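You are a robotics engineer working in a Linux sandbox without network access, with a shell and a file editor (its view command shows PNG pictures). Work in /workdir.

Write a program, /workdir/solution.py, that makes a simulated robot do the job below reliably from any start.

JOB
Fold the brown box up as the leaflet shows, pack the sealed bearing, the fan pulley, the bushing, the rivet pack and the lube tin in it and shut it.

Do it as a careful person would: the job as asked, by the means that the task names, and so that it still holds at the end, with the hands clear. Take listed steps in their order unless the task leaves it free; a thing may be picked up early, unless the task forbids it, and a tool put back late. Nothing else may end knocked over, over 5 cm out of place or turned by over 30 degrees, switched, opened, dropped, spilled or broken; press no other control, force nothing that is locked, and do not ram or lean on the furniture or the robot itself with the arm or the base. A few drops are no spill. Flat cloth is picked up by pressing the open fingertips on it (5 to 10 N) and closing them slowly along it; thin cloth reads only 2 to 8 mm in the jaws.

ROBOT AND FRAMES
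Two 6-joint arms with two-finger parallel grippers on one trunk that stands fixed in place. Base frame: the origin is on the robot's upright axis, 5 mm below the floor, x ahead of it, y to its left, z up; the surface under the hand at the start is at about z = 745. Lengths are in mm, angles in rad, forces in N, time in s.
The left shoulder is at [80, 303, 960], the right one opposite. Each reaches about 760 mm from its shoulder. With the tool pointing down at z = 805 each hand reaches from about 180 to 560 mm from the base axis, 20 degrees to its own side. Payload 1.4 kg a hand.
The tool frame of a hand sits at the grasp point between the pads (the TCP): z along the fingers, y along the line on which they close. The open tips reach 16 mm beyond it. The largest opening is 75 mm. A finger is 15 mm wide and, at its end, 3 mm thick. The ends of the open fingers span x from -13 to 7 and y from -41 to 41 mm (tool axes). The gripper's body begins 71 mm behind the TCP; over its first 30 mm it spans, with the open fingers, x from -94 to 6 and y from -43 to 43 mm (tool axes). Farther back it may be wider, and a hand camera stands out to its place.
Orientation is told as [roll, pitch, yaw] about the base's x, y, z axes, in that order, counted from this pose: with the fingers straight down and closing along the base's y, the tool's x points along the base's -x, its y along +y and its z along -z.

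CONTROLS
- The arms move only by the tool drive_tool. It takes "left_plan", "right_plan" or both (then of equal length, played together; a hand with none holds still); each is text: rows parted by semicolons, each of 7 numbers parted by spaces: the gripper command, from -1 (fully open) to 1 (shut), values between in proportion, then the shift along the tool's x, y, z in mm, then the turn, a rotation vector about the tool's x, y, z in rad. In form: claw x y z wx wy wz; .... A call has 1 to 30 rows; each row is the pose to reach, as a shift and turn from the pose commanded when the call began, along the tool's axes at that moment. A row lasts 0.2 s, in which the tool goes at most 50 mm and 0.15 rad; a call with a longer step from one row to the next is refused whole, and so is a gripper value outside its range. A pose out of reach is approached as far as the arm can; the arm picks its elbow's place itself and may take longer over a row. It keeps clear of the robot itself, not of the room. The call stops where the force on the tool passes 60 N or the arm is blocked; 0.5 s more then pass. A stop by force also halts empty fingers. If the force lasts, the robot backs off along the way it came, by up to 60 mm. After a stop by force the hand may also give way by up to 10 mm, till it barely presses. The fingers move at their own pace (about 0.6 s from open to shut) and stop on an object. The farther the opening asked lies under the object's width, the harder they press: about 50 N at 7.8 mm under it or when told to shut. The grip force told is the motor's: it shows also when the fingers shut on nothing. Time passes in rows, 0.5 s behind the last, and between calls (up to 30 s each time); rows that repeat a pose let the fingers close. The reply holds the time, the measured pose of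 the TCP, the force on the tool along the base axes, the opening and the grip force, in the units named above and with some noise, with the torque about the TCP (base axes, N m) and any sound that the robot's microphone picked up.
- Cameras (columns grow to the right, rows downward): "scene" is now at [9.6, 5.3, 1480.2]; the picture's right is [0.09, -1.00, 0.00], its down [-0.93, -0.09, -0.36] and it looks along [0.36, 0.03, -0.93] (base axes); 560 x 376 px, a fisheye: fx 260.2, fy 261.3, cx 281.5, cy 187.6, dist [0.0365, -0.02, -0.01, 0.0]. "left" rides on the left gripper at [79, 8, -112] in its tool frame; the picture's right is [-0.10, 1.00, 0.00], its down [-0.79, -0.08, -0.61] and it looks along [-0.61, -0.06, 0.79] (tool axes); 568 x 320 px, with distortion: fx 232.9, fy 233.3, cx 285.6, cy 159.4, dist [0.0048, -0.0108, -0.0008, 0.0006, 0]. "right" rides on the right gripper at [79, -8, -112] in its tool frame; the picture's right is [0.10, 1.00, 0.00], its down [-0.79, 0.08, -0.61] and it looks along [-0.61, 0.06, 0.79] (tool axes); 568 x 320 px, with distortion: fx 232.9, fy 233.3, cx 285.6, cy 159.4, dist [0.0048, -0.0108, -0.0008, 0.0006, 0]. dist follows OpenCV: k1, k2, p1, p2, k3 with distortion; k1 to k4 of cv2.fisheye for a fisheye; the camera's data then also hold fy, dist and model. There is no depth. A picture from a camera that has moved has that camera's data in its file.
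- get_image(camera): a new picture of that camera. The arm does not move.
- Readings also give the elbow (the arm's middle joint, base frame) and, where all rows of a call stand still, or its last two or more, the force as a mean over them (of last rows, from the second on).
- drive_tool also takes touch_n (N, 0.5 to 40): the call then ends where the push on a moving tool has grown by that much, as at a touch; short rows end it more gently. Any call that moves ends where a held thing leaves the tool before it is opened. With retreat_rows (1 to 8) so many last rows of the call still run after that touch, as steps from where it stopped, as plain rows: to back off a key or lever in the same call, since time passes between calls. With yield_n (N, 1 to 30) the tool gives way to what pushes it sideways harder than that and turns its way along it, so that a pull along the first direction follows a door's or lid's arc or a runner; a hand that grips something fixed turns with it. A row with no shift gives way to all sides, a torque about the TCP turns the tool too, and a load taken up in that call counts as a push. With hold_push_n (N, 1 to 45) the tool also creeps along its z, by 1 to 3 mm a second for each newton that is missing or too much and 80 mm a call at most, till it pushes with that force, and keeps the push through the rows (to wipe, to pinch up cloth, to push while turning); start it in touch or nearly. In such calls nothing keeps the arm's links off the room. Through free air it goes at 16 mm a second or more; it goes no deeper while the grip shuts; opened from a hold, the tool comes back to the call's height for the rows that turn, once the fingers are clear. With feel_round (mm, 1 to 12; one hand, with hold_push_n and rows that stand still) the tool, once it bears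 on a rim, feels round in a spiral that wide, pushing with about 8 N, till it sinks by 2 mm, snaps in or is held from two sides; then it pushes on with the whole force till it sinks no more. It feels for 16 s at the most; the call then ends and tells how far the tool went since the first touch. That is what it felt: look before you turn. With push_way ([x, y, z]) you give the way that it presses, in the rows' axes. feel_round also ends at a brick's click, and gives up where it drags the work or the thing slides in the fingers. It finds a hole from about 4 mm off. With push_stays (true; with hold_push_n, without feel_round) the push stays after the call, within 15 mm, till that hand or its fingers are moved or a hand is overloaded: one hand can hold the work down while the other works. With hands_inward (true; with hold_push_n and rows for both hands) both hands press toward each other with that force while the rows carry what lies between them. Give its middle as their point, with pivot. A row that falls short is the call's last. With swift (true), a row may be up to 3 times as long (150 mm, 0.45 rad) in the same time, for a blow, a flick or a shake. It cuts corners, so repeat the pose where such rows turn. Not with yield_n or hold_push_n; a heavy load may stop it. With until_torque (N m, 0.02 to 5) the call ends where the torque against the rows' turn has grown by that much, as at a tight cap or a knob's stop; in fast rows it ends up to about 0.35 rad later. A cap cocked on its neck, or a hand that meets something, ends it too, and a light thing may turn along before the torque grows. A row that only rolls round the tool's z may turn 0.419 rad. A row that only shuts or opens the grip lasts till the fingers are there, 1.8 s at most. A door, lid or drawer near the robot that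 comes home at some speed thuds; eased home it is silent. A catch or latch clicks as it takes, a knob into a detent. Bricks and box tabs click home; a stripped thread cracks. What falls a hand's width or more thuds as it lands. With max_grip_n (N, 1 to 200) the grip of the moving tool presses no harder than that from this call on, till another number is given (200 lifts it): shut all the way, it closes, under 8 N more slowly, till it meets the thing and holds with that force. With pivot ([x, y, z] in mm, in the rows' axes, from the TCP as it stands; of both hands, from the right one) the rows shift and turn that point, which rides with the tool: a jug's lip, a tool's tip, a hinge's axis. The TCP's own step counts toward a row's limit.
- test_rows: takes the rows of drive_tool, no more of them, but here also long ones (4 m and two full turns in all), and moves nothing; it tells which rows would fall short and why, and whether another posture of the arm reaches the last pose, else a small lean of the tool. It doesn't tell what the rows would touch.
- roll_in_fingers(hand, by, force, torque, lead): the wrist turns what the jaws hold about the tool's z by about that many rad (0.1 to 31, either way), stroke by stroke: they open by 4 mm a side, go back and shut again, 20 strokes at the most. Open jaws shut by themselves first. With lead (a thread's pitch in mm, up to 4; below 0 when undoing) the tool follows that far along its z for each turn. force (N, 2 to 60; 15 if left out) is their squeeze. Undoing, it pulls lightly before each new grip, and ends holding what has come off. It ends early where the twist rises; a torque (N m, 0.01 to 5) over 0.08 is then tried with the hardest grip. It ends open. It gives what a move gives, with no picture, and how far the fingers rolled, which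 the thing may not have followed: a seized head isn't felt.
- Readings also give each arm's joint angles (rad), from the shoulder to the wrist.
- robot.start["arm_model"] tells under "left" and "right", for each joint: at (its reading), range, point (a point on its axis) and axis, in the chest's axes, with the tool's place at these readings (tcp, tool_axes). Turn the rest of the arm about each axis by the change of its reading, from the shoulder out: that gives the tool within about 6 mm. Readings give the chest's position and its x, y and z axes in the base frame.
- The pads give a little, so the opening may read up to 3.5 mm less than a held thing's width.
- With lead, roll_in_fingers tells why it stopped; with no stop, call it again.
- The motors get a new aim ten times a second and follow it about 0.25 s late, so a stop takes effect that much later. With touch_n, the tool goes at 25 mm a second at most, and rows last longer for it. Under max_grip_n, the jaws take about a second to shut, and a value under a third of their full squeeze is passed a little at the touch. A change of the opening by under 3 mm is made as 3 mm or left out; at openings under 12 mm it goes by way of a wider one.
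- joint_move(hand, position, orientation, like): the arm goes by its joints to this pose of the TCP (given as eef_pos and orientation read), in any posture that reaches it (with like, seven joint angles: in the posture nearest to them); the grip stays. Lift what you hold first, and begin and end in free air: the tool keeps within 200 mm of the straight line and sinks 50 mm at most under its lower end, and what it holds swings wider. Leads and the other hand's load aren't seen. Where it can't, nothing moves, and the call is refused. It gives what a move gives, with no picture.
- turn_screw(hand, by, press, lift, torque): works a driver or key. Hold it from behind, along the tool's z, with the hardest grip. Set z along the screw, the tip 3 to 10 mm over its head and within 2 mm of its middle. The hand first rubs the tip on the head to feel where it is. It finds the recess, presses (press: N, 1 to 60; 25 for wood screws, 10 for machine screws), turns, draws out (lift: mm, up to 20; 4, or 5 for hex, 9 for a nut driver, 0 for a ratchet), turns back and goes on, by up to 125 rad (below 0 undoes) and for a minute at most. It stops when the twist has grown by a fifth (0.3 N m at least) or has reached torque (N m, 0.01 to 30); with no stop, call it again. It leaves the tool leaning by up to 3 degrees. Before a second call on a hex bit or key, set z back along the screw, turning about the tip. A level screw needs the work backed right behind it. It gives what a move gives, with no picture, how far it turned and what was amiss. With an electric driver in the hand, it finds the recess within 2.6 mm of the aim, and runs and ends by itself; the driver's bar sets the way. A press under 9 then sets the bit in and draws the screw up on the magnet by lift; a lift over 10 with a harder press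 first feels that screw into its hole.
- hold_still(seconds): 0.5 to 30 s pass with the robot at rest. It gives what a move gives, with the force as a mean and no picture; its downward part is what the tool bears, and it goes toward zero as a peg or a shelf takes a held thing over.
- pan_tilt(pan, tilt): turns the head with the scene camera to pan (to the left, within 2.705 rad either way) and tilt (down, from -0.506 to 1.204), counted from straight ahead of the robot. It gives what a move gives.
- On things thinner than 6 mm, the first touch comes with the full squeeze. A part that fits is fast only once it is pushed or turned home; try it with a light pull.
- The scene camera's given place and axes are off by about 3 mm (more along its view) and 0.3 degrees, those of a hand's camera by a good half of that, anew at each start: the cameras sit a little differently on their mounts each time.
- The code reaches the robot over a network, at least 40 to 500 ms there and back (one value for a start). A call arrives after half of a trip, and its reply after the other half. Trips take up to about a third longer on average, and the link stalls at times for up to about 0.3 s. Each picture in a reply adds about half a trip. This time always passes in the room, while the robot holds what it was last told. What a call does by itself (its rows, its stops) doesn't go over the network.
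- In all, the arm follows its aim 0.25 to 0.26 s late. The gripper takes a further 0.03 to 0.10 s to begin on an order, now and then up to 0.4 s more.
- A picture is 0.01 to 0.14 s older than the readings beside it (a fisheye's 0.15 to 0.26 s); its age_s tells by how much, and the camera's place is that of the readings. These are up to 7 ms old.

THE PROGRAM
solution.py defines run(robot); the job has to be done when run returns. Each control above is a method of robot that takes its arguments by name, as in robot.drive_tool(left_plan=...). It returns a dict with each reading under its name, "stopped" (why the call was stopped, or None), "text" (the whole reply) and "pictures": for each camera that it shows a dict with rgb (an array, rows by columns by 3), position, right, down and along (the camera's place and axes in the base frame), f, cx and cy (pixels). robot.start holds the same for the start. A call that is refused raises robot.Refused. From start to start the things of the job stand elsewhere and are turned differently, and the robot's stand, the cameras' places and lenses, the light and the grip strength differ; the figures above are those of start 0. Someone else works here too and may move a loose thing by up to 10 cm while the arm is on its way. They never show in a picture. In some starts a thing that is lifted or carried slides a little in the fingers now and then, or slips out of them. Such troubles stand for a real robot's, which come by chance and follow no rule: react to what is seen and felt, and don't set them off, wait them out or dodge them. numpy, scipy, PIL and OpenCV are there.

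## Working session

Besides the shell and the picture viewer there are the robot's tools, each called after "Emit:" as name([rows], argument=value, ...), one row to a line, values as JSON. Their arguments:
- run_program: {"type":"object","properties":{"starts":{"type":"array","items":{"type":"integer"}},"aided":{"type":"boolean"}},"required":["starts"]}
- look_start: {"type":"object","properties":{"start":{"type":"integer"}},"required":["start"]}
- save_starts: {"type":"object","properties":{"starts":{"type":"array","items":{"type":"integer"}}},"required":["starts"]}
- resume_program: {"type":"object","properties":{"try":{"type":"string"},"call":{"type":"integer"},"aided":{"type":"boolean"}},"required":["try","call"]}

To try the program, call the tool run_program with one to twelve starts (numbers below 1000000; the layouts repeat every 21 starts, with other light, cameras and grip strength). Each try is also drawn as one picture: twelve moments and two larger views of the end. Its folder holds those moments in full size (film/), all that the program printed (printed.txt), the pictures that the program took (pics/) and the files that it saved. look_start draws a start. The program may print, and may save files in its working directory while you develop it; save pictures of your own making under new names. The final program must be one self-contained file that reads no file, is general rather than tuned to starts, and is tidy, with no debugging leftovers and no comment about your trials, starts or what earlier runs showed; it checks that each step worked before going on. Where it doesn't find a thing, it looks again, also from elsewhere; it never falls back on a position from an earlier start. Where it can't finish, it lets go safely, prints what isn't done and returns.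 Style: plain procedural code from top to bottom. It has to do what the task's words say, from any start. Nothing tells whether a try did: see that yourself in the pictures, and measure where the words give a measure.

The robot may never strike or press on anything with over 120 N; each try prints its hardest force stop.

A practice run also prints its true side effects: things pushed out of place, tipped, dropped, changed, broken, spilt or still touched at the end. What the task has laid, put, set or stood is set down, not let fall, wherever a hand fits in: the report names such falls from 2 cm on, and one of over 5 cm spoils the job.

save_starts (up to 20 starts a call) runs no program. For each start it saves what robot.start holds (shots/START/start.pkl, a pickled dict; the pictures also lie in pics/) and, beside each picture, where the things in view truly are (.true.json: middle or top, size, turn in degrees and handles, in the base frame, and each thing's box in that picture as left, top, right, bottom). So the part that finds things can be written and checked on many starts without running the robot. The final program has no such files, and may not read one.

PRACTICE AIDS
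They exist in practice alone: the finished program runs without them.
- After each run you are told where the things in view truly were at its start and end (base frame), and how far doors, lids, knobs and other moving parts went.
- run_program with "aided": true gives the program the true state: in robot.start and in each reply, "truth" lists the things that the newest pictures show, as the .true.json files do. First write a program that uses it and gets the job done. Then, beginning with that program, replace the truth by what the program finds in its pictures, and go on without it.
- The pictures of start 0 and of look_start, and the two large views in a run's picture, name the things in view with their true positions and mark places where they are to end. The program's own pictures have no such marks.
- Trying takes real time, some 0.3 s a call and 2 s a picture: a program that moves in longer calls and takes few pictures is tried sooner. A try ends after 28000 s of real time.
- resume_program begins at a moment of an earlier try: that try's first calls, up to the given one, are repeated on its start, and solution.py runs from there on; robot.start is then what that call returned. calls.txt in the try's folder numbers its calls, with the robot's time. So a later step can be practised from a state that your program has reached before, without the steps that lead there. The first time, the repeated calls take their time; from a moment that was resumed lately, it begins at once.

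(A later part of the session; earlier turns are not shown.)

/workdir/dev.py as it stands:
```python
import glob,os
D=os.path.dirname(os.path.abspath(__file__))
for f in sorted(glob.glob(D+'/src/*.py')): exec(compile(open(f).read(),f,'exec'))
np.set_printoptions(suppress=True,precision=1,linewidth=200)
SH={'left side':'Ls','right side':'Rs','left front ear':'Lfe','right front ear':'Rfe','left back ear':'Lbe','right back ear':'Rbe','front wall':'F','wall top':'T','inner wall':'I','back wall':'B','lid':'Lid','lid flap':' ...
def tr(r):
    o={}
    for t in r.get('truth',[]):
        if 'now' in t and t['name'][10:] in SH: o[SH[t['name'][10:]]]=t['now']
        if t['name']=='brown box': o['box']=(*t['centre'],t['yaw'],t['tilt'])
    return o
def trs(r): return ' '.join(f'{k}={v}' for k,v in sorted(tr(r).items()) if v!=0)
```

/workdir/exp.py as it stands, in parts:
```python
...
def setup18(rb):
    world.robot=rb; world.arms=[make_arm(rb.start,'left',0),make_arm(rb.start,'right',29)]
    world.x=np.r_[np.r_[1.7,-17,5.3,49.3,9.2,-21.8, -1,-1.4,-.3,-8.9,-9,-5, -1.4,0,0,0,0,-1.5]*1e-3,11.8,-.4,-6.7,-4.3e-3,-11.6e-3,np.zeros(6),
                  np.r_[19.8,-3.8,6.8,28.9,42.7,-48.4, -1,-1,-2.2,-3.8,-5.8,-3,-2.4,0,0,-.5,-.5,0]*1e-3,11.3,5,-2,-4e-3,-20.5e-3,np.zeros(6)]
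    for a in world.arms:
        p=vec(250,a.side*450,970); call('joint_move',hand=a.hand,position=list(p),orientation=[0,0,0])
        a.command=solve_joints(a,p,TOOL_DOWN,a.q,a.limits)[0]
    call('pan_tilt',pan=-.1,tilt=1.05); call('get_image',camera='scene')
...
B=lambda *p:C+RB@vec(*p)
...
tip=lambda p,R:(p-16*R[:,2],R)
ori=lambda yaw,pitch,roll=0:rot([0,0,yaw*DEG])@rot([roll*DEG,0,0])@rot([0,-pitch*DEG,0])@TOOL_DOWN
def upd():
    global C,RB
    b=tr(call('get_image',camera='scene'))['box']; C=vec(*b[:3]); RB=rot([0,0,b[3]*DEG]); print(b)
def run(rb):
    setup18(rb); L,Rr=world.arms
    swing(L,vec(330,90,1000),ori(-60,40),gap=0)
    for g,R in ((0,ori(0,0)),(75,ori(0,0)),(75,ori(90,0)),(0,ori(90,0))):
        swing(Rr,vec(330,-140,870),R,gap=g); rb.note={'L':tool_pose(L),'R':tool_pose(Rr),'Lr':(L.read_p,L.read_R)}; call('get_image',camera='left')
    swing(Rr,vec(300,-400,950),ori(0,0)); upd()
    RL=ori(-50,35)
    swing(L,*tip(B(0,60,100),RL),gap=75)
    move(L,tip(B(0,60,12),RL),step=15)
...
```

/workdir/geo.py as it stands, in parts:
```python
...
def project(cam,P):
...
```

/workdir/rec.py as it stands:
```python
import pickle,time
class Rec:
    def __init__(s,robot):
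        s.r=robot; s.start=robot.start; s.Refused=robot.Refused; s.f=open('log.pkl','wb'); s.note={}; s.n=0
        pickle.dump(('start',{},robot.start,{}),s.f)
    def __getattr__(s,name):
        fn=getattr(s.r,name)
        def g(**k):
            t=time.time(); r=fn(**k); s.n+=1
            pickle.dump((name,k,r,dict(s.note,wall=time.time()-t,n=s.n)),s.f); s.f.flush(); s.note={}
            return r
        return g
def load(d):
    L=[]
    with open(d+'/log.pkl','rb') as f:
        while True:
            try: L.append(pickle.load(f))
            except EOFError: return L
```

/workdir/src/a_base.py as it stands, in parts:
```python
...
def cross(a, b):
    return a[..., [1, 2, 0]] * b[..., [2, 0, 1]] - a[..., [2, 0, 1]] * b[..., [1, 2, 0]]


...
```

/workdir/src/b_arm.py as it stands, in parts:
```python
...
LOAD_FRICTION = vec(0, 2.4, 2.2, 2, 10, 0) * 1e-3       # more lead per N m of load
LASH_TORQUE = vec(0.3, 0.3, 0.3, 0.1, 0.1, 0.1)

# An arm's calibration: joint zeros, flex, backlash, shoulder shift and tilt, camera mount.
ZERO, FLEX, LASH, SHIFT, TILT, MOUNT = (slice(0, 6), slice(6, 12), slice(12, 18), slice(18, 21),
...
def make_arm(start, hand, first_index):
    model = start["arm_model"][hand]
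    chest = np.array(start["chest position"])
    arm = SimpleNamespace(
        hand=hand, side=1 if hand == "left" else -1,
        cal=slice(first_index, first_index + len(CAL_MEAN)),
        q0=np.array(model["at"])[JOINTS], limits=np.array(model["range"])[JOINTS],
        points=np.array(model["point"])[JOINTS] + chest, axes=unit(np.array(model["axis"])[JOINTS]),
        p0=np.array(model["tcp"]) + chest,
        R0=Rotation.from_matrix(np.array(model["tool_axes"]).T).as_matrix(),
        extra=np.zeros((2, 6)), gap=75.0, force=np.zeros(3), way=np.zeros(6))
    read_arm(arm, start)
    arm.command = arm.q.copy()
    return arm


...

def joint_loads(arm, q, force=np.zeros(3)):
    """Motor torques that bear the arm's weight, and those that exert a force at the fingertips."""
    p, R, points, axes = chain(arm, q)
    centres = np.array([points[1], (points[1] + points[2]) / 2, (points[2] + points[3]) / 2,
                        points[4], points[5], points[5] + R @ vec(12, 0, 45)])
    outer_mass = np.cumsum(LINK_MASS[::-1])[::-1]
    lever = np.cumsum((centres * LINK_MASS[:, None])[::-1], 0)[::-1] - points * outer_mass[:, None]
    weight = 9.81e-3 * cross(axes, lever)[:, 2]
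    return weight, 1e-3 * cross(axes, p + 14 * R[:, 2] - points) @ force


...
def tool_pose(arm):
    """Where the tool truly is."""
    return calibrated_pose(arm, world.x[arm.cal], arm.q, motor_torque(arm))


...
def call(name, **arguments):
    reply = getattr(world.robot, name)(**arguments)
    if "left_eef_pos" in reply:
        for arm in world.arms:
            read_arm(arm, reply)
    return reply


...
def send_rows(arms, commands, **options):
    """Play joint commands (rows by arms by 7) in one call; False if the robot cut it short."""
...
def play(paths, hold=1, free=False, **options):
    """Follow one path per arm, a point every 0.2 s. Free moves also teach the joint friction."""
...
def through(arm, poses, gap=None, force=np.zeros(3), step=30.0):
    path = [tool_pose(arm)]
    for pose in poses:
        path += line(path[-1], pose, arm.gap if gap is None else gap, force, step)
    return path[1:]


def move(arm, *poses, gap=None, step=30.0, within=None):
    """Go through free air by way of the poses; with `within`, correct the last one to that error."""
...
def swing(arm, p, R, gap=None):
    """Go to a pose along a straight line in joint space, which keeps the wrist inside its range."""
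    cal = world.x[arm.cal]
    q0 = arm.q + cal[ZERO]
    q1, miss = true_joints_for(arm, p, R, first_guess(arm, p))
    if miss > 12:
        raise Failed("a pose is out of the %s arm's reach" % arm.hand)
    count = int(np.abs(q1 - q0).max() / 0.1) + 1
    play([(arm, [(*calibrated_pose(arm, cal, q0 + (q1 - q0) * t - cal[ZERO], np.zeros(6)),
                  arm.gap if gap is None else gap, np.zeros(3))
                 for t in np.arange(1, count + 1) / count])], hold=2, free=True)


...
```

Emit:
run_program(starts=[18], aided=true)

```text
start 18: the program ran to its end; ended at 137 s after 53 calls; force stops 0; side effects: spares box is still touched; picture: runs/008_start18/film.png
truly, at the start (base frame, mm): brown box middle [380.0, -100.0, 742.0], turned 5.0 degrees; sealed bearing middle [631.0, -260.0, 748.0], turned 115.0 degrees; brown box inside top [380.0, -98.0, 743.0], turned 5.0 degrees; fan pulley middle [410.0, -363.0, 751.0], turned 34.0 degrees; bushing middle [295.0, -346.0, 749.0], turned -121.0 degrees; rivet pack middle [462.0, 314.0, 750.0], turned -128.0 degrees; lube tin middle [443.0, 445.0, 750.0], turned -180.0 degrees; brown box wall top middle [393.0, -243.0, 742.0], turned to -0.0 degrees (shut 90.0, open 0.0); brown box inner wall middle [395.0, -270.0, 742.0], turned to 0.0 degrees (shut 90.0, open 0.0); brown box lid middle [361.0, 125.0, 742.0], turned to 0.0 degrees (shut 90.0, open 0.0); brown box front wall middle [390.0, -216.0, 742.0], turned to -0.0 degrees (shut 90.0, open 0.0); brown box back wall middle [371.0, 15.0, 742.0], turned to -0.0 degrees (shut 90.0, open 0.0); brown box left lid wing middle [246.0, 119.0, 742.0], turned to 0.0 degrees (shut 90.0, open 0.0); brown box left front ear middle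 [265.0, -228.0, 742.0], turned to -0.0 degrees (shut 90.0, open 0.0); brown box left back ear middle [246.0, 4.0, 742.0], turned to 0.0 degrees (shut 90.0, open 0.0); brown box lid flap middle [352.0, 231.0, 742.0], turned to 0.0 degrees (shut 90.0, open 0.0)
truly, at the end (base frame, mm): brown box middle [438.0, -92.0, 742.0], turned 7.0 degrees; sealed bearing middle [631.0, -260.0, 748.0], turned 115.0 degrees; brown box inside top [438.0, -90.0, 743.0], turned 7.0 degrees; fan pulley middle [410.0, -363.0, 751.0], turned 34.0 degrees; bushing middle [295.0, -346.0, 749.0], turned -121.0 degrees; lube tin middle [443.0, 445.0, 750.0], turned -180.0 degrees; brown box back wall middle [424.0, 23.0, 742.0], turned to 0.0 degrees (shut 90.0, open 0.0); brown box left side middle [314.0, -107.0, 742.0], turned to 0.0 degrees (shut 90.0, open 0.0); brown box right side middle [563.0, -77.0, 742.0], turned to 0.0 degrees (shut 90.0, open 0.0); brown box left back ear middle [300.0, 7.0, 742.0], turned to 0.0 degrees (shut 90.0, open 0.0); brown box right back ear middle [549.0, 38.0, 742.0], turned to 0.0 degrees (shut 90.0, open 0.0); brown box left front ear middle [328.0, -224.0, 742.0], turned to 0.0 degrees (shut 90.0, open 0.0); brown box front wall middle [452.0, -207.0, 742.0], turned to 0.0 degrees (shut 90.0, open 0.0); brown box lid middle [411.0, 133.0, 742.0], turned to -0.0 degrees (shut 90.0, open 0.0); brown box wall top middle [456.0, -234.0, 742.0], turned to -0.0 degrees (shut 90.0, open 0.0); brown box right front ear middle [577.0, -193.0, 742.0], turned to 0.0 degrees (shut 90.0, open 0.0)
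truly, parts that move: brown box wall top turns from 90 (shut) to 0 (open) degrees: -0 at the start, -0 to -0 on the way, -0 at the end; brown box inner wall turns from 90 (shut) to 0 (open) degrees: 0 at the start, 0 to 0 on the way, -0 at the end; brown box lid turns from 90 (shut) to 0 (open) degrees: 0 at the start, 0 to 0 on the way, -0 at the end; brown box front wall turns from 90 (shut) to 0 (open) degrees: -0 at the start, -0 to -0 on the way, 0 at the end; brown box back wall turns from 90 (shut) to 0 (open) degrees: -0 at the start, -0 to -0 on the way, 0 at the end; brown box left lid wing turns from 90 (shut) to 0 (open) degrees: 0 at the start, 0 to 0 on the way, 0 at the end; brown box left front ear turns from 90 (shut) to 0 (open) degrees: -0 at the start, -0 to -0 on the way, 0 at the end; brown box left back ear turns from 90 (shut) to 0 (open) degrees: 0 at the start, 0 to 0 on the way, 0 at the end
(380.0, -100.0, 742.0, 5.0, 0)
press tip [-0.1 58.1  6.5] F [-1.3  1.1  5.7] box=(381.0, -101.0, 742.0, 5.0, 0)
drag tip [52.3 59.1  6.1] F [-2.2  0.9  6.1] box=(433.0, -97.0, 742.0, 6.0, 0)
(432.0, -95.0, 742.0, 6.0, 0)
press tip [-3.7 37.4  6.2] F [ 2.6 -0.8 18.4] box=(432.0, -96.0, 742.0, 6.0, 0)
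(432.0, -96.0, 742.0, 6.0, 0)
press 2 0 tip [-165.6   -0.5    2.7] F [-0.7 -1.3  3.6] box=(432.0, -96.0, 742.0, 6.0, 0)
press 0 3 tip [-165.    -0.3    2.7] F [-0.1 -2.7  9.9] box=(432.0, -96.0, 742.0, 6.0, 0)
slide -158 0 tip [-167.3   -2.3    1.3] F [-5.  -2.  12.1] box=(432.0, -96.0, 742.0, 6.0, 0)
slide -153 0 tip [-166.7   -2.1    1.5] F [-6.2 -1.8 12.5] box=(432.0, -96.0, 742.0, 6.0, 0)
slide -153 3 tip [-167.8   -3.3    1.2] F [-9.6 -3.  12.2] box=(432.0, -96.0, 742.0, 6.0, 0)
slide -153 6 tip [-169.3   -3.8    0.7] F [-11.1  -4.5  11.7] box=(432.0, -96.0, 742.0, 6.0, 0)
arc 4 tip [-95.9  12.7  19.6] F [-1.4  0.9  1. ] box=(439.0, -92.0, 742.0, 7.0, 0)
arc 8 tip [-101.4   10.4   23.9] F [ 1.9  0.9 -0.8] box=(439.0, -92.0, 742.0, 7.0, 0)
arc 12 tip [-106.3    7.8   22.2] F [-0.6 -0.3  1. ] box=(439.0, -92.0, 742.0, 7.0, 0)
arc 16 tip [-106.7    1.    23.2] F [-1.1  0.7  0.6] box=(439.0, -92.0, 742.0, 7.0, 0)
arc 22 tip [-109.5   -0.8   25.9] F [ 1.5 -0.5 -1.9] box=(439.0, -92.0, 742.0, 7.0, 0)
arc 30 tip [-102.8    0.8   34.4] F [ 0.7 -0.8 -2.9] box=(438.0, -92.0, 742.0, 7.0, 0)
arc 45 tip [-109.1   -1.    37. ] F [-0.5  0.4 -1.8] box=(438.0, -92.0, 742.0, 7.0, 0)
arc 60 tip [-109.3   -6.6   40.8] F [-1.1  0.  -1.8] box=(438.0, -92.0, 742.0, 7.0, 0)
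arc 75 tip [-113.8  -10.    37. ] F [-3.1  0.7  0.9] box=(438.0, -92.0, 742.0, 7.0, 0)
arc 90 tip [-116.4  -13.2   33.8] F [-3.3  0.   0. ] box=(438.0, -92.0, 742.0, 7.0, 0)
 tip [-111.2    2.6   84.9] F [ 1.1 -0.9 -1.6] box=(438.0, -92.0, 742.0, 7.0, 0)
box=(438.0, -92.0, 742.0, 7.0, 0)
box=(438.0, -92.0, 742.0, 7.0, 0)
box=(438.0, -92.0, 742.0, 7.0, 0)
box=(438.0, -92.0, 742.0, 7.0, 0)
```

```bash
cd /workdir; python3 - <<'E'
from geo import *
import rec
L=rec.load('runs/008_start18'); ims=[]
for n,k,r,note in L:
    if n=='get_image' and 'L' in note:
        cam=dict(r['pictures']['left']); (pl,Rl),(pr,Rr),(p0,R0_)=note['L'],note['R'],note['Lr']; D=Rl@R0_.T
        cam['position']=pl+D@(cam['position']-p0)
        for a in('right','down','along'): cam[a]=D@cam[a]
        v=Rr.T@(cam['position']-pr); print(v)
        Z,U=np.meshgrid(np.arange(-220,30,.4),np.arange(-120,120,.4),indexing='ij')
        side=abs(v[1])>abs(v[0])
        P=np.stack([U,0*U+(0 if not ims else 39),Z],-1) if side else np.stack([np.clip(Z*.6,-44,0),U,Z],-1)
        uv=project(cam,pr+P@Rr.T).astype(np.float32)
        im=cv2.remap((255*(cam['rgb'][...,::-1]/255.)**.5).astype(np.uint8),uv[...,0],uv[...,1],cv2.INTER_CUBIC)
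        for u in range(-120,120,20):
            for z in range(-220,30,20): cv2.circle(im,(int((u+120)/.4),int((z+220)/.4)),3 if u%100==0 and z%100==0 else 1,(0,255,0),-1)
        ims.append(im)
cv2.imwrite('v/a.png',np.hstack([ims[0],ims[2],ims[3]]))
E
```

```text
[  51.25685831  348.49931263 -165.41105232]
[  60.33899074  348.70461875 -164.23886614]
[-349.95765155   60.75201962 -162.74821237]
[-348.28253716   60.39445181 -161.01056979]
```

View /workdir/v/a.png

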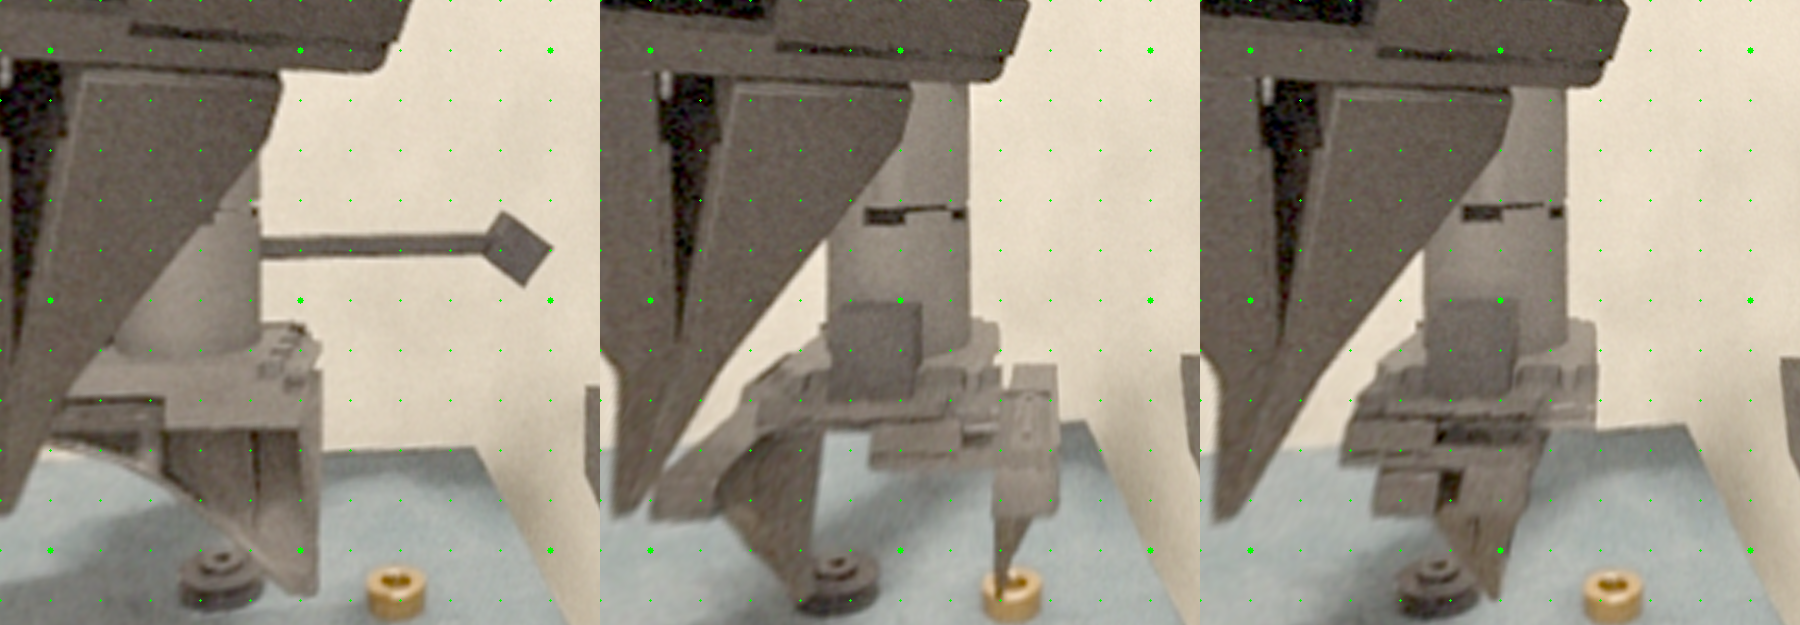

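```bash
cd /workdir
python3 - <<'E'
s=open('exp.py').read()
s=s[:s.index('def run(rb)')]+'''
at=lambda p,R,t:(p-R@t,R)
def show(a,tag='',t=vec(7,0,16)):
    p,R=tool_pose(a); print(tag,'tip',RB.T@(p+R@t-C),'F',a.read_force,trs(world.last))
def run(rb):
    setup18(rb); L,Rr=world.arms
    RL=ori(-70,35)
    swing(L,*tip(B(0,40,100),RL),gap=75)
    move(L,tip(B(0,40,12),RL),step=15)
    play([(L,through(L,[tip(B(0,40,5),RL)],step=3))])
    play([(L,through(L,[tip(B(0,40,5),RL)],force=-6*EZ,step=3))])
    play([(L,through(L,[tip(B(50,40,5),RL)],force=-6*EZ+2*EX,step=5))])
    play([(L,through(L,[tool_pose(L)],force=-20*EZ,step=3))]); upd()
    R=RB@ori(90,20,-7); y=-10
    s=1 if (R[:,1]@RB[:,0])<0 else -1
    T=lambda g:vec(7,s*g/2,16)
    print('heights',(R@T(75))[2],(R@T(-75))[2])
    swing(Rr,*at(B(-157,y,100),R,T(75)),gap=75)
    move(Rr,at(B(-157,y,10),R,T(75)),step=15)
    for z in (3,0,-2):
        play([(Rr,through(Rr,[at(B(-157,y,z),R,T(75))],step=3))],hold=2); show(Rr,f'down {z}',T(75))
    c=Rr.command.copy()
    for g in (55,35,15):
        send_rows([Rr],np.array([[np.r_[c,g]]]*3)); show(Rr,f'close {g}',T(g))
    for th in (4,8,12,16,22,30,45,60):
        u=vec(-np.cos(th*DEG),0,np.sin(th*DEG))
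        play([(Rr,through(Rr,[at(B(*(vec(-101.5,y,-1.5)+48*u)),R,T(g))],force=-3*RB@u,step=2))],hold=1); show(Rr,f'arc {th}',T(g))
        if th in(12,30,60): call('get_image',camera='right')
    move(Rr,tip(B(-145,y,80),R)); show(Rr)
    print(trs(call('get_image',camera='scene')))
    for t in (1,5): print(trs(call('hold_still',seconds=t)))
'''
open('exp.py','w').write(s)
E
```

```text
(no output)
```

Emit:
run_program(starts=[18], aided=true)

```text
start 18: the program ran to its end; ended at 67 s after 34 calls; force stops 0; side effects: spares box is still touched; picture: runs/009_start18/film.png
truly, at the start (base frame, mm): brown box middle [380.0, -100.0, 742.0], turned 5.0 degrees; sealed bearing middle [631.0, -260.0, 748.0], turned 115.0 degrees; brown box inside top [380.0, -98.0, 743.0], turned 5.0 degrees; fan pulley middle [410.0, -363.0, 751.0], turned 34.0 degrees; bushing middle [295.0, -346.0, 749.0], turned -121.0 degrees; rivet pack middle [462.0, 314.0, 750.0], turned -128.0 degrees; lube tin middle [443.0, 445.0, 750.0], turned -180.0 degrees; brown box wall top middle [393.0, -243.0, 742.0], turned to -0.0 degrees (shut 90.0, open 0.0); brown box inner wall middle [395.0, -270.0, 742.0], turned to 0.0 degrees (shut 90.0, open 0.0); brown box lid middle [361.0, 125.0, 742.0], turned to 0.0 degrees (shut 90.0, open 0.0); brown box front wall middle [390.0, -216.0, 742.0], turned to -0.0 degrees (shut 90.0, open 0.0); brown box back wall middle [371.0, 15.0, 742.0], turned to -0.0 degrees (shut 90.0, open 0.0); brown box left lid wing middle [246.0, 119.0, 742.0], turned to 0.0 degrees (shut 90.0, open 0.0); brown box left front ear middle [265.0, -228.0, 742.0], turned to -0.0 degrees (shut 90.0, open 0.0); brown box left back ear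 middle [246.0, 4.0, 742.0], turned to 0.0 degrees (shut 90.0, open 0.0); brown box lid flap middle [352.0, 231.0, 742.0], turned to 0.0 degrees (shut 90.0, open 0.0)
truly, at the end (base frame, mm): brown box middle [444.0, -94.0, 742.0], turned 7.0 degrees; sealed bearing middle [631.0, -260.0, 748.0], turned 115.0 degrees; brown box inside top [444.0, -92.0, 743.0], turned 7.0 degrees; fan pulley middle [410.0, -363.0, 751.0], turned 34.0 degrees; bushing middle [295.0, -346.0, 749.0], turned -121.0 degrees; rivet pack middle [462.0, 314.0, 750.0], turned -128.0 degrees; lube tin middle [443.0, 445.0, 750.0], turned -180.0 degrees; brown box back wall middle [429.0, 21.0, 742.0], turned to 0.0 degrees (shut 90.0, open 0.0); brown box left side middle [319.0, -110.0, 742.0], turned to 1.1 degrees (shut 90.0, open 0.0); brown box left back ear middle [304.0, 4.0, 742.0], turned to 0.0 degrees (shut 90.0, open 0.0); brown box left front ear middle [335.0, -227.0, 742.0], turned to 0.0 degrees (shut 90.0, open 0.0); brown box right side middle [568.0, -78.0, 742.0], turned to 0.0 degrees (shut 90.0, open 0.0); brown box right back ear middle [553.0, 37.0, 742.0], turned to 0.0 degrees (shut 90.0, open 0.0); brown box front wall middle [459.0, -209.0, 742.0], turned to 0.2 degrees (shut 90.0, open 0.0); brown box lid middle [414.0, 130.0, 742.0], turned to -0.0 degrees (shut 90.0, open 0.0); brown box wall top middle [462.0, -236.0, 742.0], turned to -0.0 degrees (shut 90.0, open 0.0)
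truly, parts that move: brown box wall top turns from 90 (shut) to 0 (open) degrees: -0 at the start, -0 to -0 on the way, -0 at the end; brown box inner wall turns from 90 (shut) to 0 (open) degrees: 0 at the start, 0 to 0 on the way, 0 at the end; brown box lid turns from 90 (shut) to 0 (open) degrees: 0 at the start, 0 to 0 on the way, -0 at the end; brown box front wall turns from 90 (shut) to 0 (open) degrees: -0 at the start, -0 to 0.2 on the way, 0.2 at the end; brown box back wall turns from 90 (shut) to 0 (open) degrees: -0 at the start, -0 to -0 on the way, 0 at the end; brown box left lid wing turns from 90 (shut) to 0 (open) degrees: 0 at the start, 0 to 0 on the way, 0 at the end; brown box left front ear turns from 90 (shut) to 0 (open) degrees: -0 at the start, -0 to -0 on the way, 0 at the end; brown box left back ear turns from 90 (shut) to 0 (open) degrees: 0 at the start, 0 to 0 on the way, 0 at the end
(436.0, -99.0, 742.0, 6.0, 0)
heights -21.869408528773796 -12.729207773387735
down 3 tip [-158.1   -9.6    2. ] F [ 0.2 -0.1  1.7] box=(436.0, -99.0, 742.0, 6.0, 0)
down 0 tip [-157.5   -9.9   -0.8] F [-0.2  0.1  2.3] box=(436.0, -99.0, 742.0, 6.0, 0)
down -2 tip [-157.1   -9.9   -1.3] F [-0.9 -0.1  3.4] box=(436.0, -99.0, 742.0, 6.0, 0)
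close 55 tip [-148.3  -10.3   -1.3] F [-0.6 -0.4  3.1] box=(436.0, -99.0, 742.0, 6.0, 0)
close 35 tip [-147.3  -11.3   -1.7] F [-2.  -0.8  7.4] box=(437.0, -98.0, 742.0, 7.0, 0)
close 15 tip [-138.4  -10.6    0.1] F [-2.8  1.3  4.5] F=0.2 Ls=2.1 box=(444.0, -94.0, 742.0, 8.0, 0)
arc 4 tip [-140.1  -10.1    1.6] F [ 1.1  0.5 -2.7] F=0.2 Ls=3.1 box=(444.0, -94.0, 742.0, 8.0, 0)
arc 8 tip [-128.3   -2.9   11.9] F [-0.2 -0.6 -3.1] F=0.2 Ls=1.1 box=(444.0, -94.0, 742.0, 8.0, 0)
arc 12 tip [-127.4   -1.6   15. ] F [ 2.2  1.3 -1.8] F=0.2 Ls=1.1 box=(444.0, -94.0, 742.0, 8.0, 0)
arc 16 tip [-128.6   -3.1   16.6] F [ 2.1  0.4 -2.3] F=0.2 Ls=1.1 box=(444.0, -94.0, 742.0, 8.0, 0)
arc 22 tip [-124.8   -2.    22. ] F [-0.5  0.8 -1.3] F=0.2 Ls=1.1 box=(444.0, -94.0, 742.0, 7.0, 0)
arc 30 tip [-125.    -1.5   27. ] F [-0.2  0.  -2.3] F=0.2 Ls=1.1 box=(444.0, -94.0, 742.0, 7.0, 0)
arc 45 tip [-124.1   -8.8   32.7] F [-0.4  0.9 -3. ] F=0.2 Ls=1.1 box=(444.0, -94.0, 742.0, 7.0, 0)
arc 60 tip [-120.1  -12.7   38.5] F [-1.3  0.3 -2. ] F=0.2 Ls=1.1 box=(444.0, -94.0, 742.0, 7.0, 0)
 tip [-144.8  -17.9   75.5] F [ 2.6  0.6 -1.2] F=0.2 Ls=1.1 box=(444.0, -94.0, 742.0, 7.0, 0)
F=0.2 Ls=1.1 box=(444.0, -94.0, 742.0, 7.0, 0)
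F=0.2 Ls=1.1 box=(444.0, -94.0, 742.0, 7.0, 0)
F=0.2 Ls=1.1 box=(444.0, -94.0, 742.0, 7.0, 0)
```

```bash
cd /workdir; python3 - <<'E'
s=open('exp.py').read()
s=s[:s.index('def run(rb)')]+'''
def run(rb):
    setup18(rb); L,Rr=world.arms
    RL=ori(-70,35)
    swing(L,*tip(B(0,40,100),RL),gap=75)
    move(L,tip(B(0,40,12),RL),step=15)
    play([(L,through(L,[tip(B(0,40,5),RL)],step=3))])
    play([(L,through(L,[tip(B(0,40,5),RL)],force=-6*EZ,step=3))])
    play([(L,through(L,[tip(B(50,40,5),RL)],force=-6*EZ+2*EX,step=5))])
    move(L,tip(B(50,40,50),RL),tip(B(50,200,150),RL),step=15); upd()
    R=RB@ori(90,20,-1.8); y=-10
    s=1 if (R[:,1]@RB[:,0])<0 else -1
    T=lambda g:vec(7,s*g/2,16)
    x=-81
    swing(Rr,*at(B(x,y,100),R,T(-75)),gap=75)
    move(Rr,at(B(x,y,10),R,T(-75)),step=15)
    for z,f in ((3,0),(0,0),(1.5,6),(1.5,15)):
        play([(Rr,through(Rr,[at(B(x,y,z),R,T(-75))],force=-f*EZ,step=3))],hold=2); show(Rr,f'down {z}',T(75))
    c=Rr.command.copy()
    send_rows([Rr],np.array([[np.r_[c,0]]]*3),max_grip_n=8); g=Rr.read_gap; show(Rr,f'close {g}',T(g)); print(world.last['right_grip_force'])
    p,R=tool_pose(Rr); piv=p+R@T(-g)
    for ph in (3,6,10,15,20,25,30):
        play([(Rr,through(Rr,[at(piv,rot(RB[:,1]*ph*DEG)@R,T(-Rr.read_gap))],force=-15*EZ,step=3))],hold=1); show(Rr,f'roll {ph} {Rr.read_gap}',T(Rr.read_gap))
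        if ph in(10,30): call('get_image',camera='right')
    send_rows([Rr],np.array([[np.r_[Rr.command,75]]]*3)); show(Rr,'open')
    p,R=tool_pose(Rr); move(Rr,(p+60*EZ,R),step=10); show(Rr); upd()
    for t in (1,5,20): print(trs(call('hold_still',seconds=t)))
    RL=ori(-70,45)
    move(L,tip(B(30,50,80),RL),tip(B(30,50,12),RL),step=15)
    play([(L,through(L,[tip(B(30,50,5),RL)],step=3))])
    play([(L,through(L,[tool_pose(L)],force=-20*EZ,step=3))]); upd()
    R=RB@ori(90,20,-20); T=vec(7,0,16)
    move(Rr,at(B(-165,y,70),R,T),gap=0); move(Rr,at(B(-165,y,2),R,T),step=10)
    def arc(th,r=36):
        a=th*DEG; return at(B(-101.5-r*np.cos(a)-4.5*np.sin(a),y,max(2,r*np.sin(a)-4.5*np.cos(a))),R,T)
    move(Rr,arc(10),step=4); show(Rr,'under'); last=10
    for th in (60,90,110,125,140):
        move(Rr,*[arc(a) for a in range(last,th+1,5)],step=4); show(Rr,f'push {th}')
        last=max(th-50,10); move(Rr,*[arc(a) for a in range(th,last-1,-5)],step=4); show(Rr,'  back')
    for t in (1,5,20): print(trs(call('hold_still',seconds=t)))
    call('get_image',camera='right');call('get_image',camera='left')
'''
open('exp.py','w').write(s)
E
```

```text
(no output)
```

Emit:
run_program(starts=[18], aided=true)

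```text
start 18: the program ran to its end; ended at 175 s after 55 calls; force stops 0; side effects: spares box is still touched; picture: runs/010_start18/film.png
truly, at the start (base frame, mm): brown box middle [380.0, -100.0, 742.0], turned 5.0 degrees; sealed bearing middle [631.0, -260.0, 748.0], turned 115.0 degrees; brown box inside top [380.0, -98.0, 743.0], turned 5.0 degrees; fan pulley middle [410.0, -363.0, 751.0], turned 34.0 degrees; bushing middle [295.0, -346.0, 749.0], turned -121.0 degrees; rivet pack middle [462.0, 314.0, 750.0], turned -128.0 degrees; lube tin middle [443.0, 445.0, 750.0], turned -180.0 degrees; brown box wall top middle [393.0, -243.0, 742.0], turned to -0.0 degrees (shut 90.0, open 0.0); brown box inner wall middle [395.0, -270.0, 742.0], turned to 0.0 degrees (shut 90.0, open 0.0); brown box lid middle [361.0, 125.0, 742.0], turned to 0.0 degrees (shut 90.0, open 0.0); brown box front wall middle [390.0, -216.0, 742.0], turned to -0.0 degrees (shut 90.0, open 0.0); brown box back wall middle [371.0, 15.0, 742.0], turned to -0.0 degrees (shut 90.0, open 0.0); brown box left lid wing middle [246.0, 119.0, 742.0], turned to 0.0 degrees (shut 90.0, open 0.0); brown box left front ear middle [265.0, -228.0, 742.0], turned to -0.0 degrees (shut 90.0, open 0.0); brown box left back ear middle [246.0, 4.0, 742.0], turned to 0.0 degrees (shut 90.0, open 0.0); brown box lid flap middle [352.0, 231.0, 742.0], turned to 0.0 degrees (shut 90.0, open 0.0)
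truly, at the end (base frame, mm): brown box middle [440.0, -98.0, 742.0], turned 6.0 degrees; sealed bearing middle [631.0, -260.0, 748.0], turned 115.0 degrees; brown box inside top [440.0, -96.0, 743.0], turned 6.0 degrees; bushing middle [295.0, -346.0, 749.0], turned -121.0 degrees; rivet pack middle [462.0, 314.0, 750.0], turned -128.0 degrees; lube tin middle [443.0, 445.0, 750.0], turned -180.0 degrees; brown box left side middle [315.0, -110.0, 742.0], turned to 0.0 degrees (shut 90.0, open 0.0); brown box back wall middle [429.0, 18.0, 742.0], turned to 0.0 degrees (shut 90.0, open 0.0); brown box right back ear middle [554.0, 29.0, 742.0], turned to 0.0 degrees (shut 90.0, open 0.0); brown box right side middle [565.0, -85.0, 742.0], turned to 0.0 degrees (shut 90.0, open 0.0); brown box left front ear middle [327.0, -227.0, 742.0], turned to 0.0 degrees (shut 90.0, open 0.0); brown box left back ear middle [304.0, 5.0, 742.0], turned to 0.0 degrees (shut 90.0, open 0.0); brown box lid middle [418.0, 128.0, 742.0], turned to -0.0 degrees (shut 90.0, open 0.0); brown box front wall middle [452.0, -213.0, 742.0], turned to 0.0 degrees (shut 90.0, open 0.0); brown box right lid wing middle [533.0, 142.0, 742.0], turned to 0.0 degrees (shut 90.0, open 0.0); brown box wall top middle [454.0, -240.0, 742.0], turned to -0.0 degrees (shut 90.0, open 0.0)
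truly, parts that move: brown box wall top turns from 90 (shut) to 0 (open) degrees: -0 at the start, -0 to -0 on the way, -0 at the end; brown box inner wall turns from 90 (shut) to 0 (open) degrees: 0 at the start, 0 to 0 on the way, -0 at the end; brown box lid turns from 90 (shut) to 0 (open) degrees: 0 at the start, 0 to 0 on the way, -0 at the end; brown box front wall turns from 90 (shut) to 0 (open) degrees: -0 at the start, -0 to -0 on the way, 0 at the end; brown box back wall turns from 90 (shut) to 0 (open) degrees: -0 at the start, -0 to -0 on the way, 0 at the end; brown box left lid wing turns from 90 (shut) to 0 (open) degrees: 0 at the start, 0 to 0 on the way, 0 at the end; brown box left front ear turns from 90 (shut) to 0 (open) degrees: -0 at the start, -0 to -0 on the way, 0 at the end; brown box left back ear turns from 90 (shut) to 0 (open) degrees: 0 at the start, 0 to 0 on the way, 0 at the end
down 3 tip [-156.5  -10.2    0.2] F [ 0.7 -0.9  1.3] box=(434.0, -97.0, 742.0, 6.0, 0)
down 0 tip [-152.5   -8.5   -1.7] F [-2.3 -0.7  1.4] box=(437.0, -95.0, 742.0, 6.0, 0)
down 1.5 tip [-154.8   -9.5   -1. ] F [2.  1.5 4.2] box=(433.0, -97.0, 742.0, 6.0, 0)
down 1.5 tip [-155.7   -9.6   -1.9] F [ 0.4 -0.7 11.9] box=(433.0, -97.0, 742.0, 6.0, 0)
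close 68.2 tip [-151.7   -9.4   -1.7] F [-0.1 -1.2 12.1] box=(431.0, -98.0, 742.0, 6.0, 0)
9.7
roll 3 67.3 tip [-147.8  -11.3   -0.6] F [-3.9 -0.2 12.1] Ls=1.6 box=(436.0, -97.0, 742.0, 7.0, 0)
roll 6 66.8 tip [-141.6  -12.1    1.8] F [-2.8  0.2 12. ] Ls=4.5 box=(442.0, -96.0, 742.0, 7.0, 0)
roll 10 65.9 tip [-135.8  -12.7    4.7] F [-2.9 -0.9 12.4] Ls=8.1 box=(448.0, -95.0, 742.0, 7.0, 0)
roll 15 65.3 tip [-125.6  -13.2    9. ] F [-3.4 -0.3 12.2] Ls=13.1 box=(456.0, -94.0, 742.0, 8.0, 0)
roll 20 47.6 tip [-106.9  -10.4   10.3] F [-0.3 -1.  11.6] box=(458.0, -93.0, 742.0, 7.0, 0)
roll 25 10.7 tip [-84.5 -10.7   4.2] F [-1.6 -1.   8.4] box=(444.0, -96.0, 742.0, 6.0, 0)
roll 30 0.0 tip [-80.3 -11.    0.5] F [-2.  -0.8 15.2] box=(438.0, -98.0, 742.0, 6.0, 0)
open tip [-109.3  -10.5   21.3] F [-2.6 -0.3 23.2] box=(439.0, -98.0, 742.0, 6.0, 0)
 tip [-107.1  -10.2   80.4] F [-0.6  0.1 -1.1] box=(440.0, -98.0, 742.0, 6.0, 0)
(440.0, -98.0, 742.0, 6.0, 0)
box=(440.0, -98.0, 742.0, 6.0, 0)
box=(440.0, -98.0, 742.0, 6.0, 0)
box=(440.0, -98.0, 742.0, 6.0, 0)
(439.0, -98.0, 742.0, 5.0, 0)
under tip [-149.3  -12.9    0.6] F [-7.7 -1.8  9.9] box=(439.0, -98.0, 742.0, 5.0, 0)
push 60 tip [-118.5  -10.    30.4] F [-0.8  1.3 -2.1] box=(441.0, -97.0, 742.0, 6.0, 0)
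  back tip [-139.6  -12.     2. ] F [-1.5 -1.5  6.3] box=(441.0, -97.0, 742.0, 6.0, 0)
push 90 tip [-104.8  -11.3   33.9] F [-2.6 -0.8  0.8] box=(441.0, -97.0, 742.0, 6.0, 0)
  back tip [-132.   -10.2   17.4] F [ 1.9 -0.3  2.4] box=(440.0, -97.0, 742.0, 6.0, 0)
push 110 tip [-93.  -10.4  34.5] F [-2.4 -0.5  0.9] box=(440.0, -98.0, 742.0, 6.0, 0)
  back tip [-122.8  -10.1   29.3] F [ 3.1  1.9 -1.4] box=(440.0, -98.0, 742.0, 6.0, 0)
push 125 tip [-84.6 -11.   31.5] F [-3.  -0.6  1.2] box=(440.0, -98.0, 742.0, 6.0, 0)
  back tip [-115.5   -9.8   34.1] F [ 2.4  1.1 -1.3] box=(440.0, -98.0, 742.0, 6.0, 0)
push 140 tip [-77.9 -10.1  25.7] F [-2.6 -0.3  1.7] box=(440.0, -98.0, 742.0, 6.0, 0)
  back tip [-106.1  -10.5   34.3] F [ 2.4 -0.3 -1.4] box=(440.0, -98.0, 742.0, 6.0, 0)
box=(440.0, -98.0, 742.0, 6.0, 0)
box=(440.0, -98.0, 742.0, 6.0, 0)
box=(440.0, -98.0, 742.0, 6.0, 0)
```

```bash
cd /workdir; python3 - <<'E'
s=open('src/b_arm.py').read()
s=s.replace('def joint_loads(arm, q, force=np.zeros(3)):','def joint_loads(arm, q, force=NO_FORCE):')
s=s.replace('cross(axes, p + 14 * R[:, 2] - points) @ force','cross(axes, p + R @ force[3:] - points) @ force[:3]')
s=s.replace('force=np.zeros(3)','force=NO_FORCE').replace('else gap, np.zeros(3))','else gap, NO_FORCE)')
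s=s.replace('LASH_TORQUE = vec(0.3, 0.3, 0.3, 0.1, 0.1, 0.1)\n','LASH_TORQUE = vec(0.3, 0.3, 0.3, 0.1, 0.1, 0.1)\nNO_FORCE = np.zeros(6)                                  # a force, and the tool point it acts at\n')
open('src/b_arm.py','w').write(s)
s=open('exp.py').read()
s=s[:s.index('def run(rb)')]+'''
TIP=vec(7,0,16)
def run(rb):
    setup18(rb); L,Rr=world.arms
    RL=ori(-70,35)
    swing(L,*tip(B(0,40,100),RL),gap=75)
    move(L,tip(B(0,40,12),RL),step=15)
    play([(L,through(L,[tip(B(0,40,5),RL)],step=3))])
    play([(L,through(L,[tip(B(0,40,5),RL)],force=np.r_[-6*EZ,TIP],step=3))])
    play([(L,through(L,[tip(B(50,40,5),RL)],force=np.r_[-6*EZ+2*EX,TIP],step=5))])
    move(L,tip(B(50,40,50),RL),tip(B(50,200,150),RL),step=15); upd()
    y=-10; x=-78; first=True
    for pitch,press,grip,end,rate in ((20,15,8,32,4),(0,15,8,32,4),(20,25,16,32,4),(0,25,16,32,4),(0,35,25,32,4)):
        print('VARIANT',pitch,press,grip)
        R=RB@ori(90,pitch,-2.0)
        s=1 if (R[:,1]@RB[:,0])<0 else -1
        T=lambda g:vec(7 if pitch else 1,s*g/2,16)
        if first: swing(Rr,*at(B(x,y,100),R,T(-75)),gap=75); first=False
        move(Rr,at(B(x,y,40),R,T(-75)),at(B(x,y,8),R,T(-75)),step=12)
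        P=at(B(x,y,1.5),R,T(-75))
        play([(Rr,through(Rr,[P],step=3)+[(*P,75,np.r_[-press*f*EZ,T(-50)]) for f in (.2,.5,1)])],hold=1); show(Rr,'down',T(75))
        send_rows([Rr],np.array([[np.r_[Rr.command,0]]]*1),max_grip_n=grip); g=Rr.read_gap; show(Rr,f'close {g}',T(g))
        p,R=tool_pose(Rr); piv=p+R@T(-g)
        for a,b in ((0,16),(16,end)):
            play([(Rr,[(*at(piv,rot(RB[:,1]*ph*DEG)@R,T(-g)),0,np.r_[-press*EZ,T(-g)]) for ph in np.arange(a+rate,b+1,rate)])],hold=0); show(Rr,f'roll {Rr.read_gap}',T(Rr.read_gap))
        call('get_image',camera='right')
        p,R=tool_pose(Rr); g=Rr.read_gap
        play([(Rr,[(p,R,0,np.r_[-5*EZ,T(-g)]),(p+2*EZ,R,75,NO_FORCE),(p+10*EZ,R,75,NO_FORCE)])]); move(Rr,(p-50*R[:,2]+20*EZ,R),step=10); upd(); show(Rr,'free')
        if tr(world.last).get('Ls',0)>8: break
    else: return
    for t in (5,20): print(trs(call('hold_still',seconds=t)))
    R=RB@ori(90,20,-30); T=vec(7,0,16)
    move(Rr,at(B(-165,y,70),R,T),gap=0)
    RL=ori(-70,45)
    move(L,tip(B(30,50,80),RL),tip(B(30,50,12),RL),step=15)
    play([(L,through(L,[tip(B(30,50,5),RL)],step=3))])
    play([(L,through(L,[tool_pose(L)],force=np.r_[-20*EZ,TIP],step=3))]); upd()
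    move(Rr,at(B(-165,y,2),R,T),step=10)
    def arc(th,r=38):
        a=th*DEG; return at(B(-101.5-r*np.cos(a)-4.5*np.sin(a),y,max(2,r*np.sin(a)-4.5*np.cos(a))),R,T)
    move(Rr,arc(10),step=4); show(Rr,'under'); last=10
    for th in (60,90,110,125,140):
        move(Rr,*[arc(a) for a in range(last,th+1,5)],step=4); show(Rr,f'push {th}')
        last=max(th-50,10); move(Rr,*[arc(a) for a in range(th,last-1,-5)],step=4); show(Rr,'  back')
    for t in (5,20): print(trs(call('hold_still',seconds=t)))
    call('get_image',camera='right');call('get_image',camera='left')
'''
open('exp.py','w').write(s)
E
```

```text
(no output)
```

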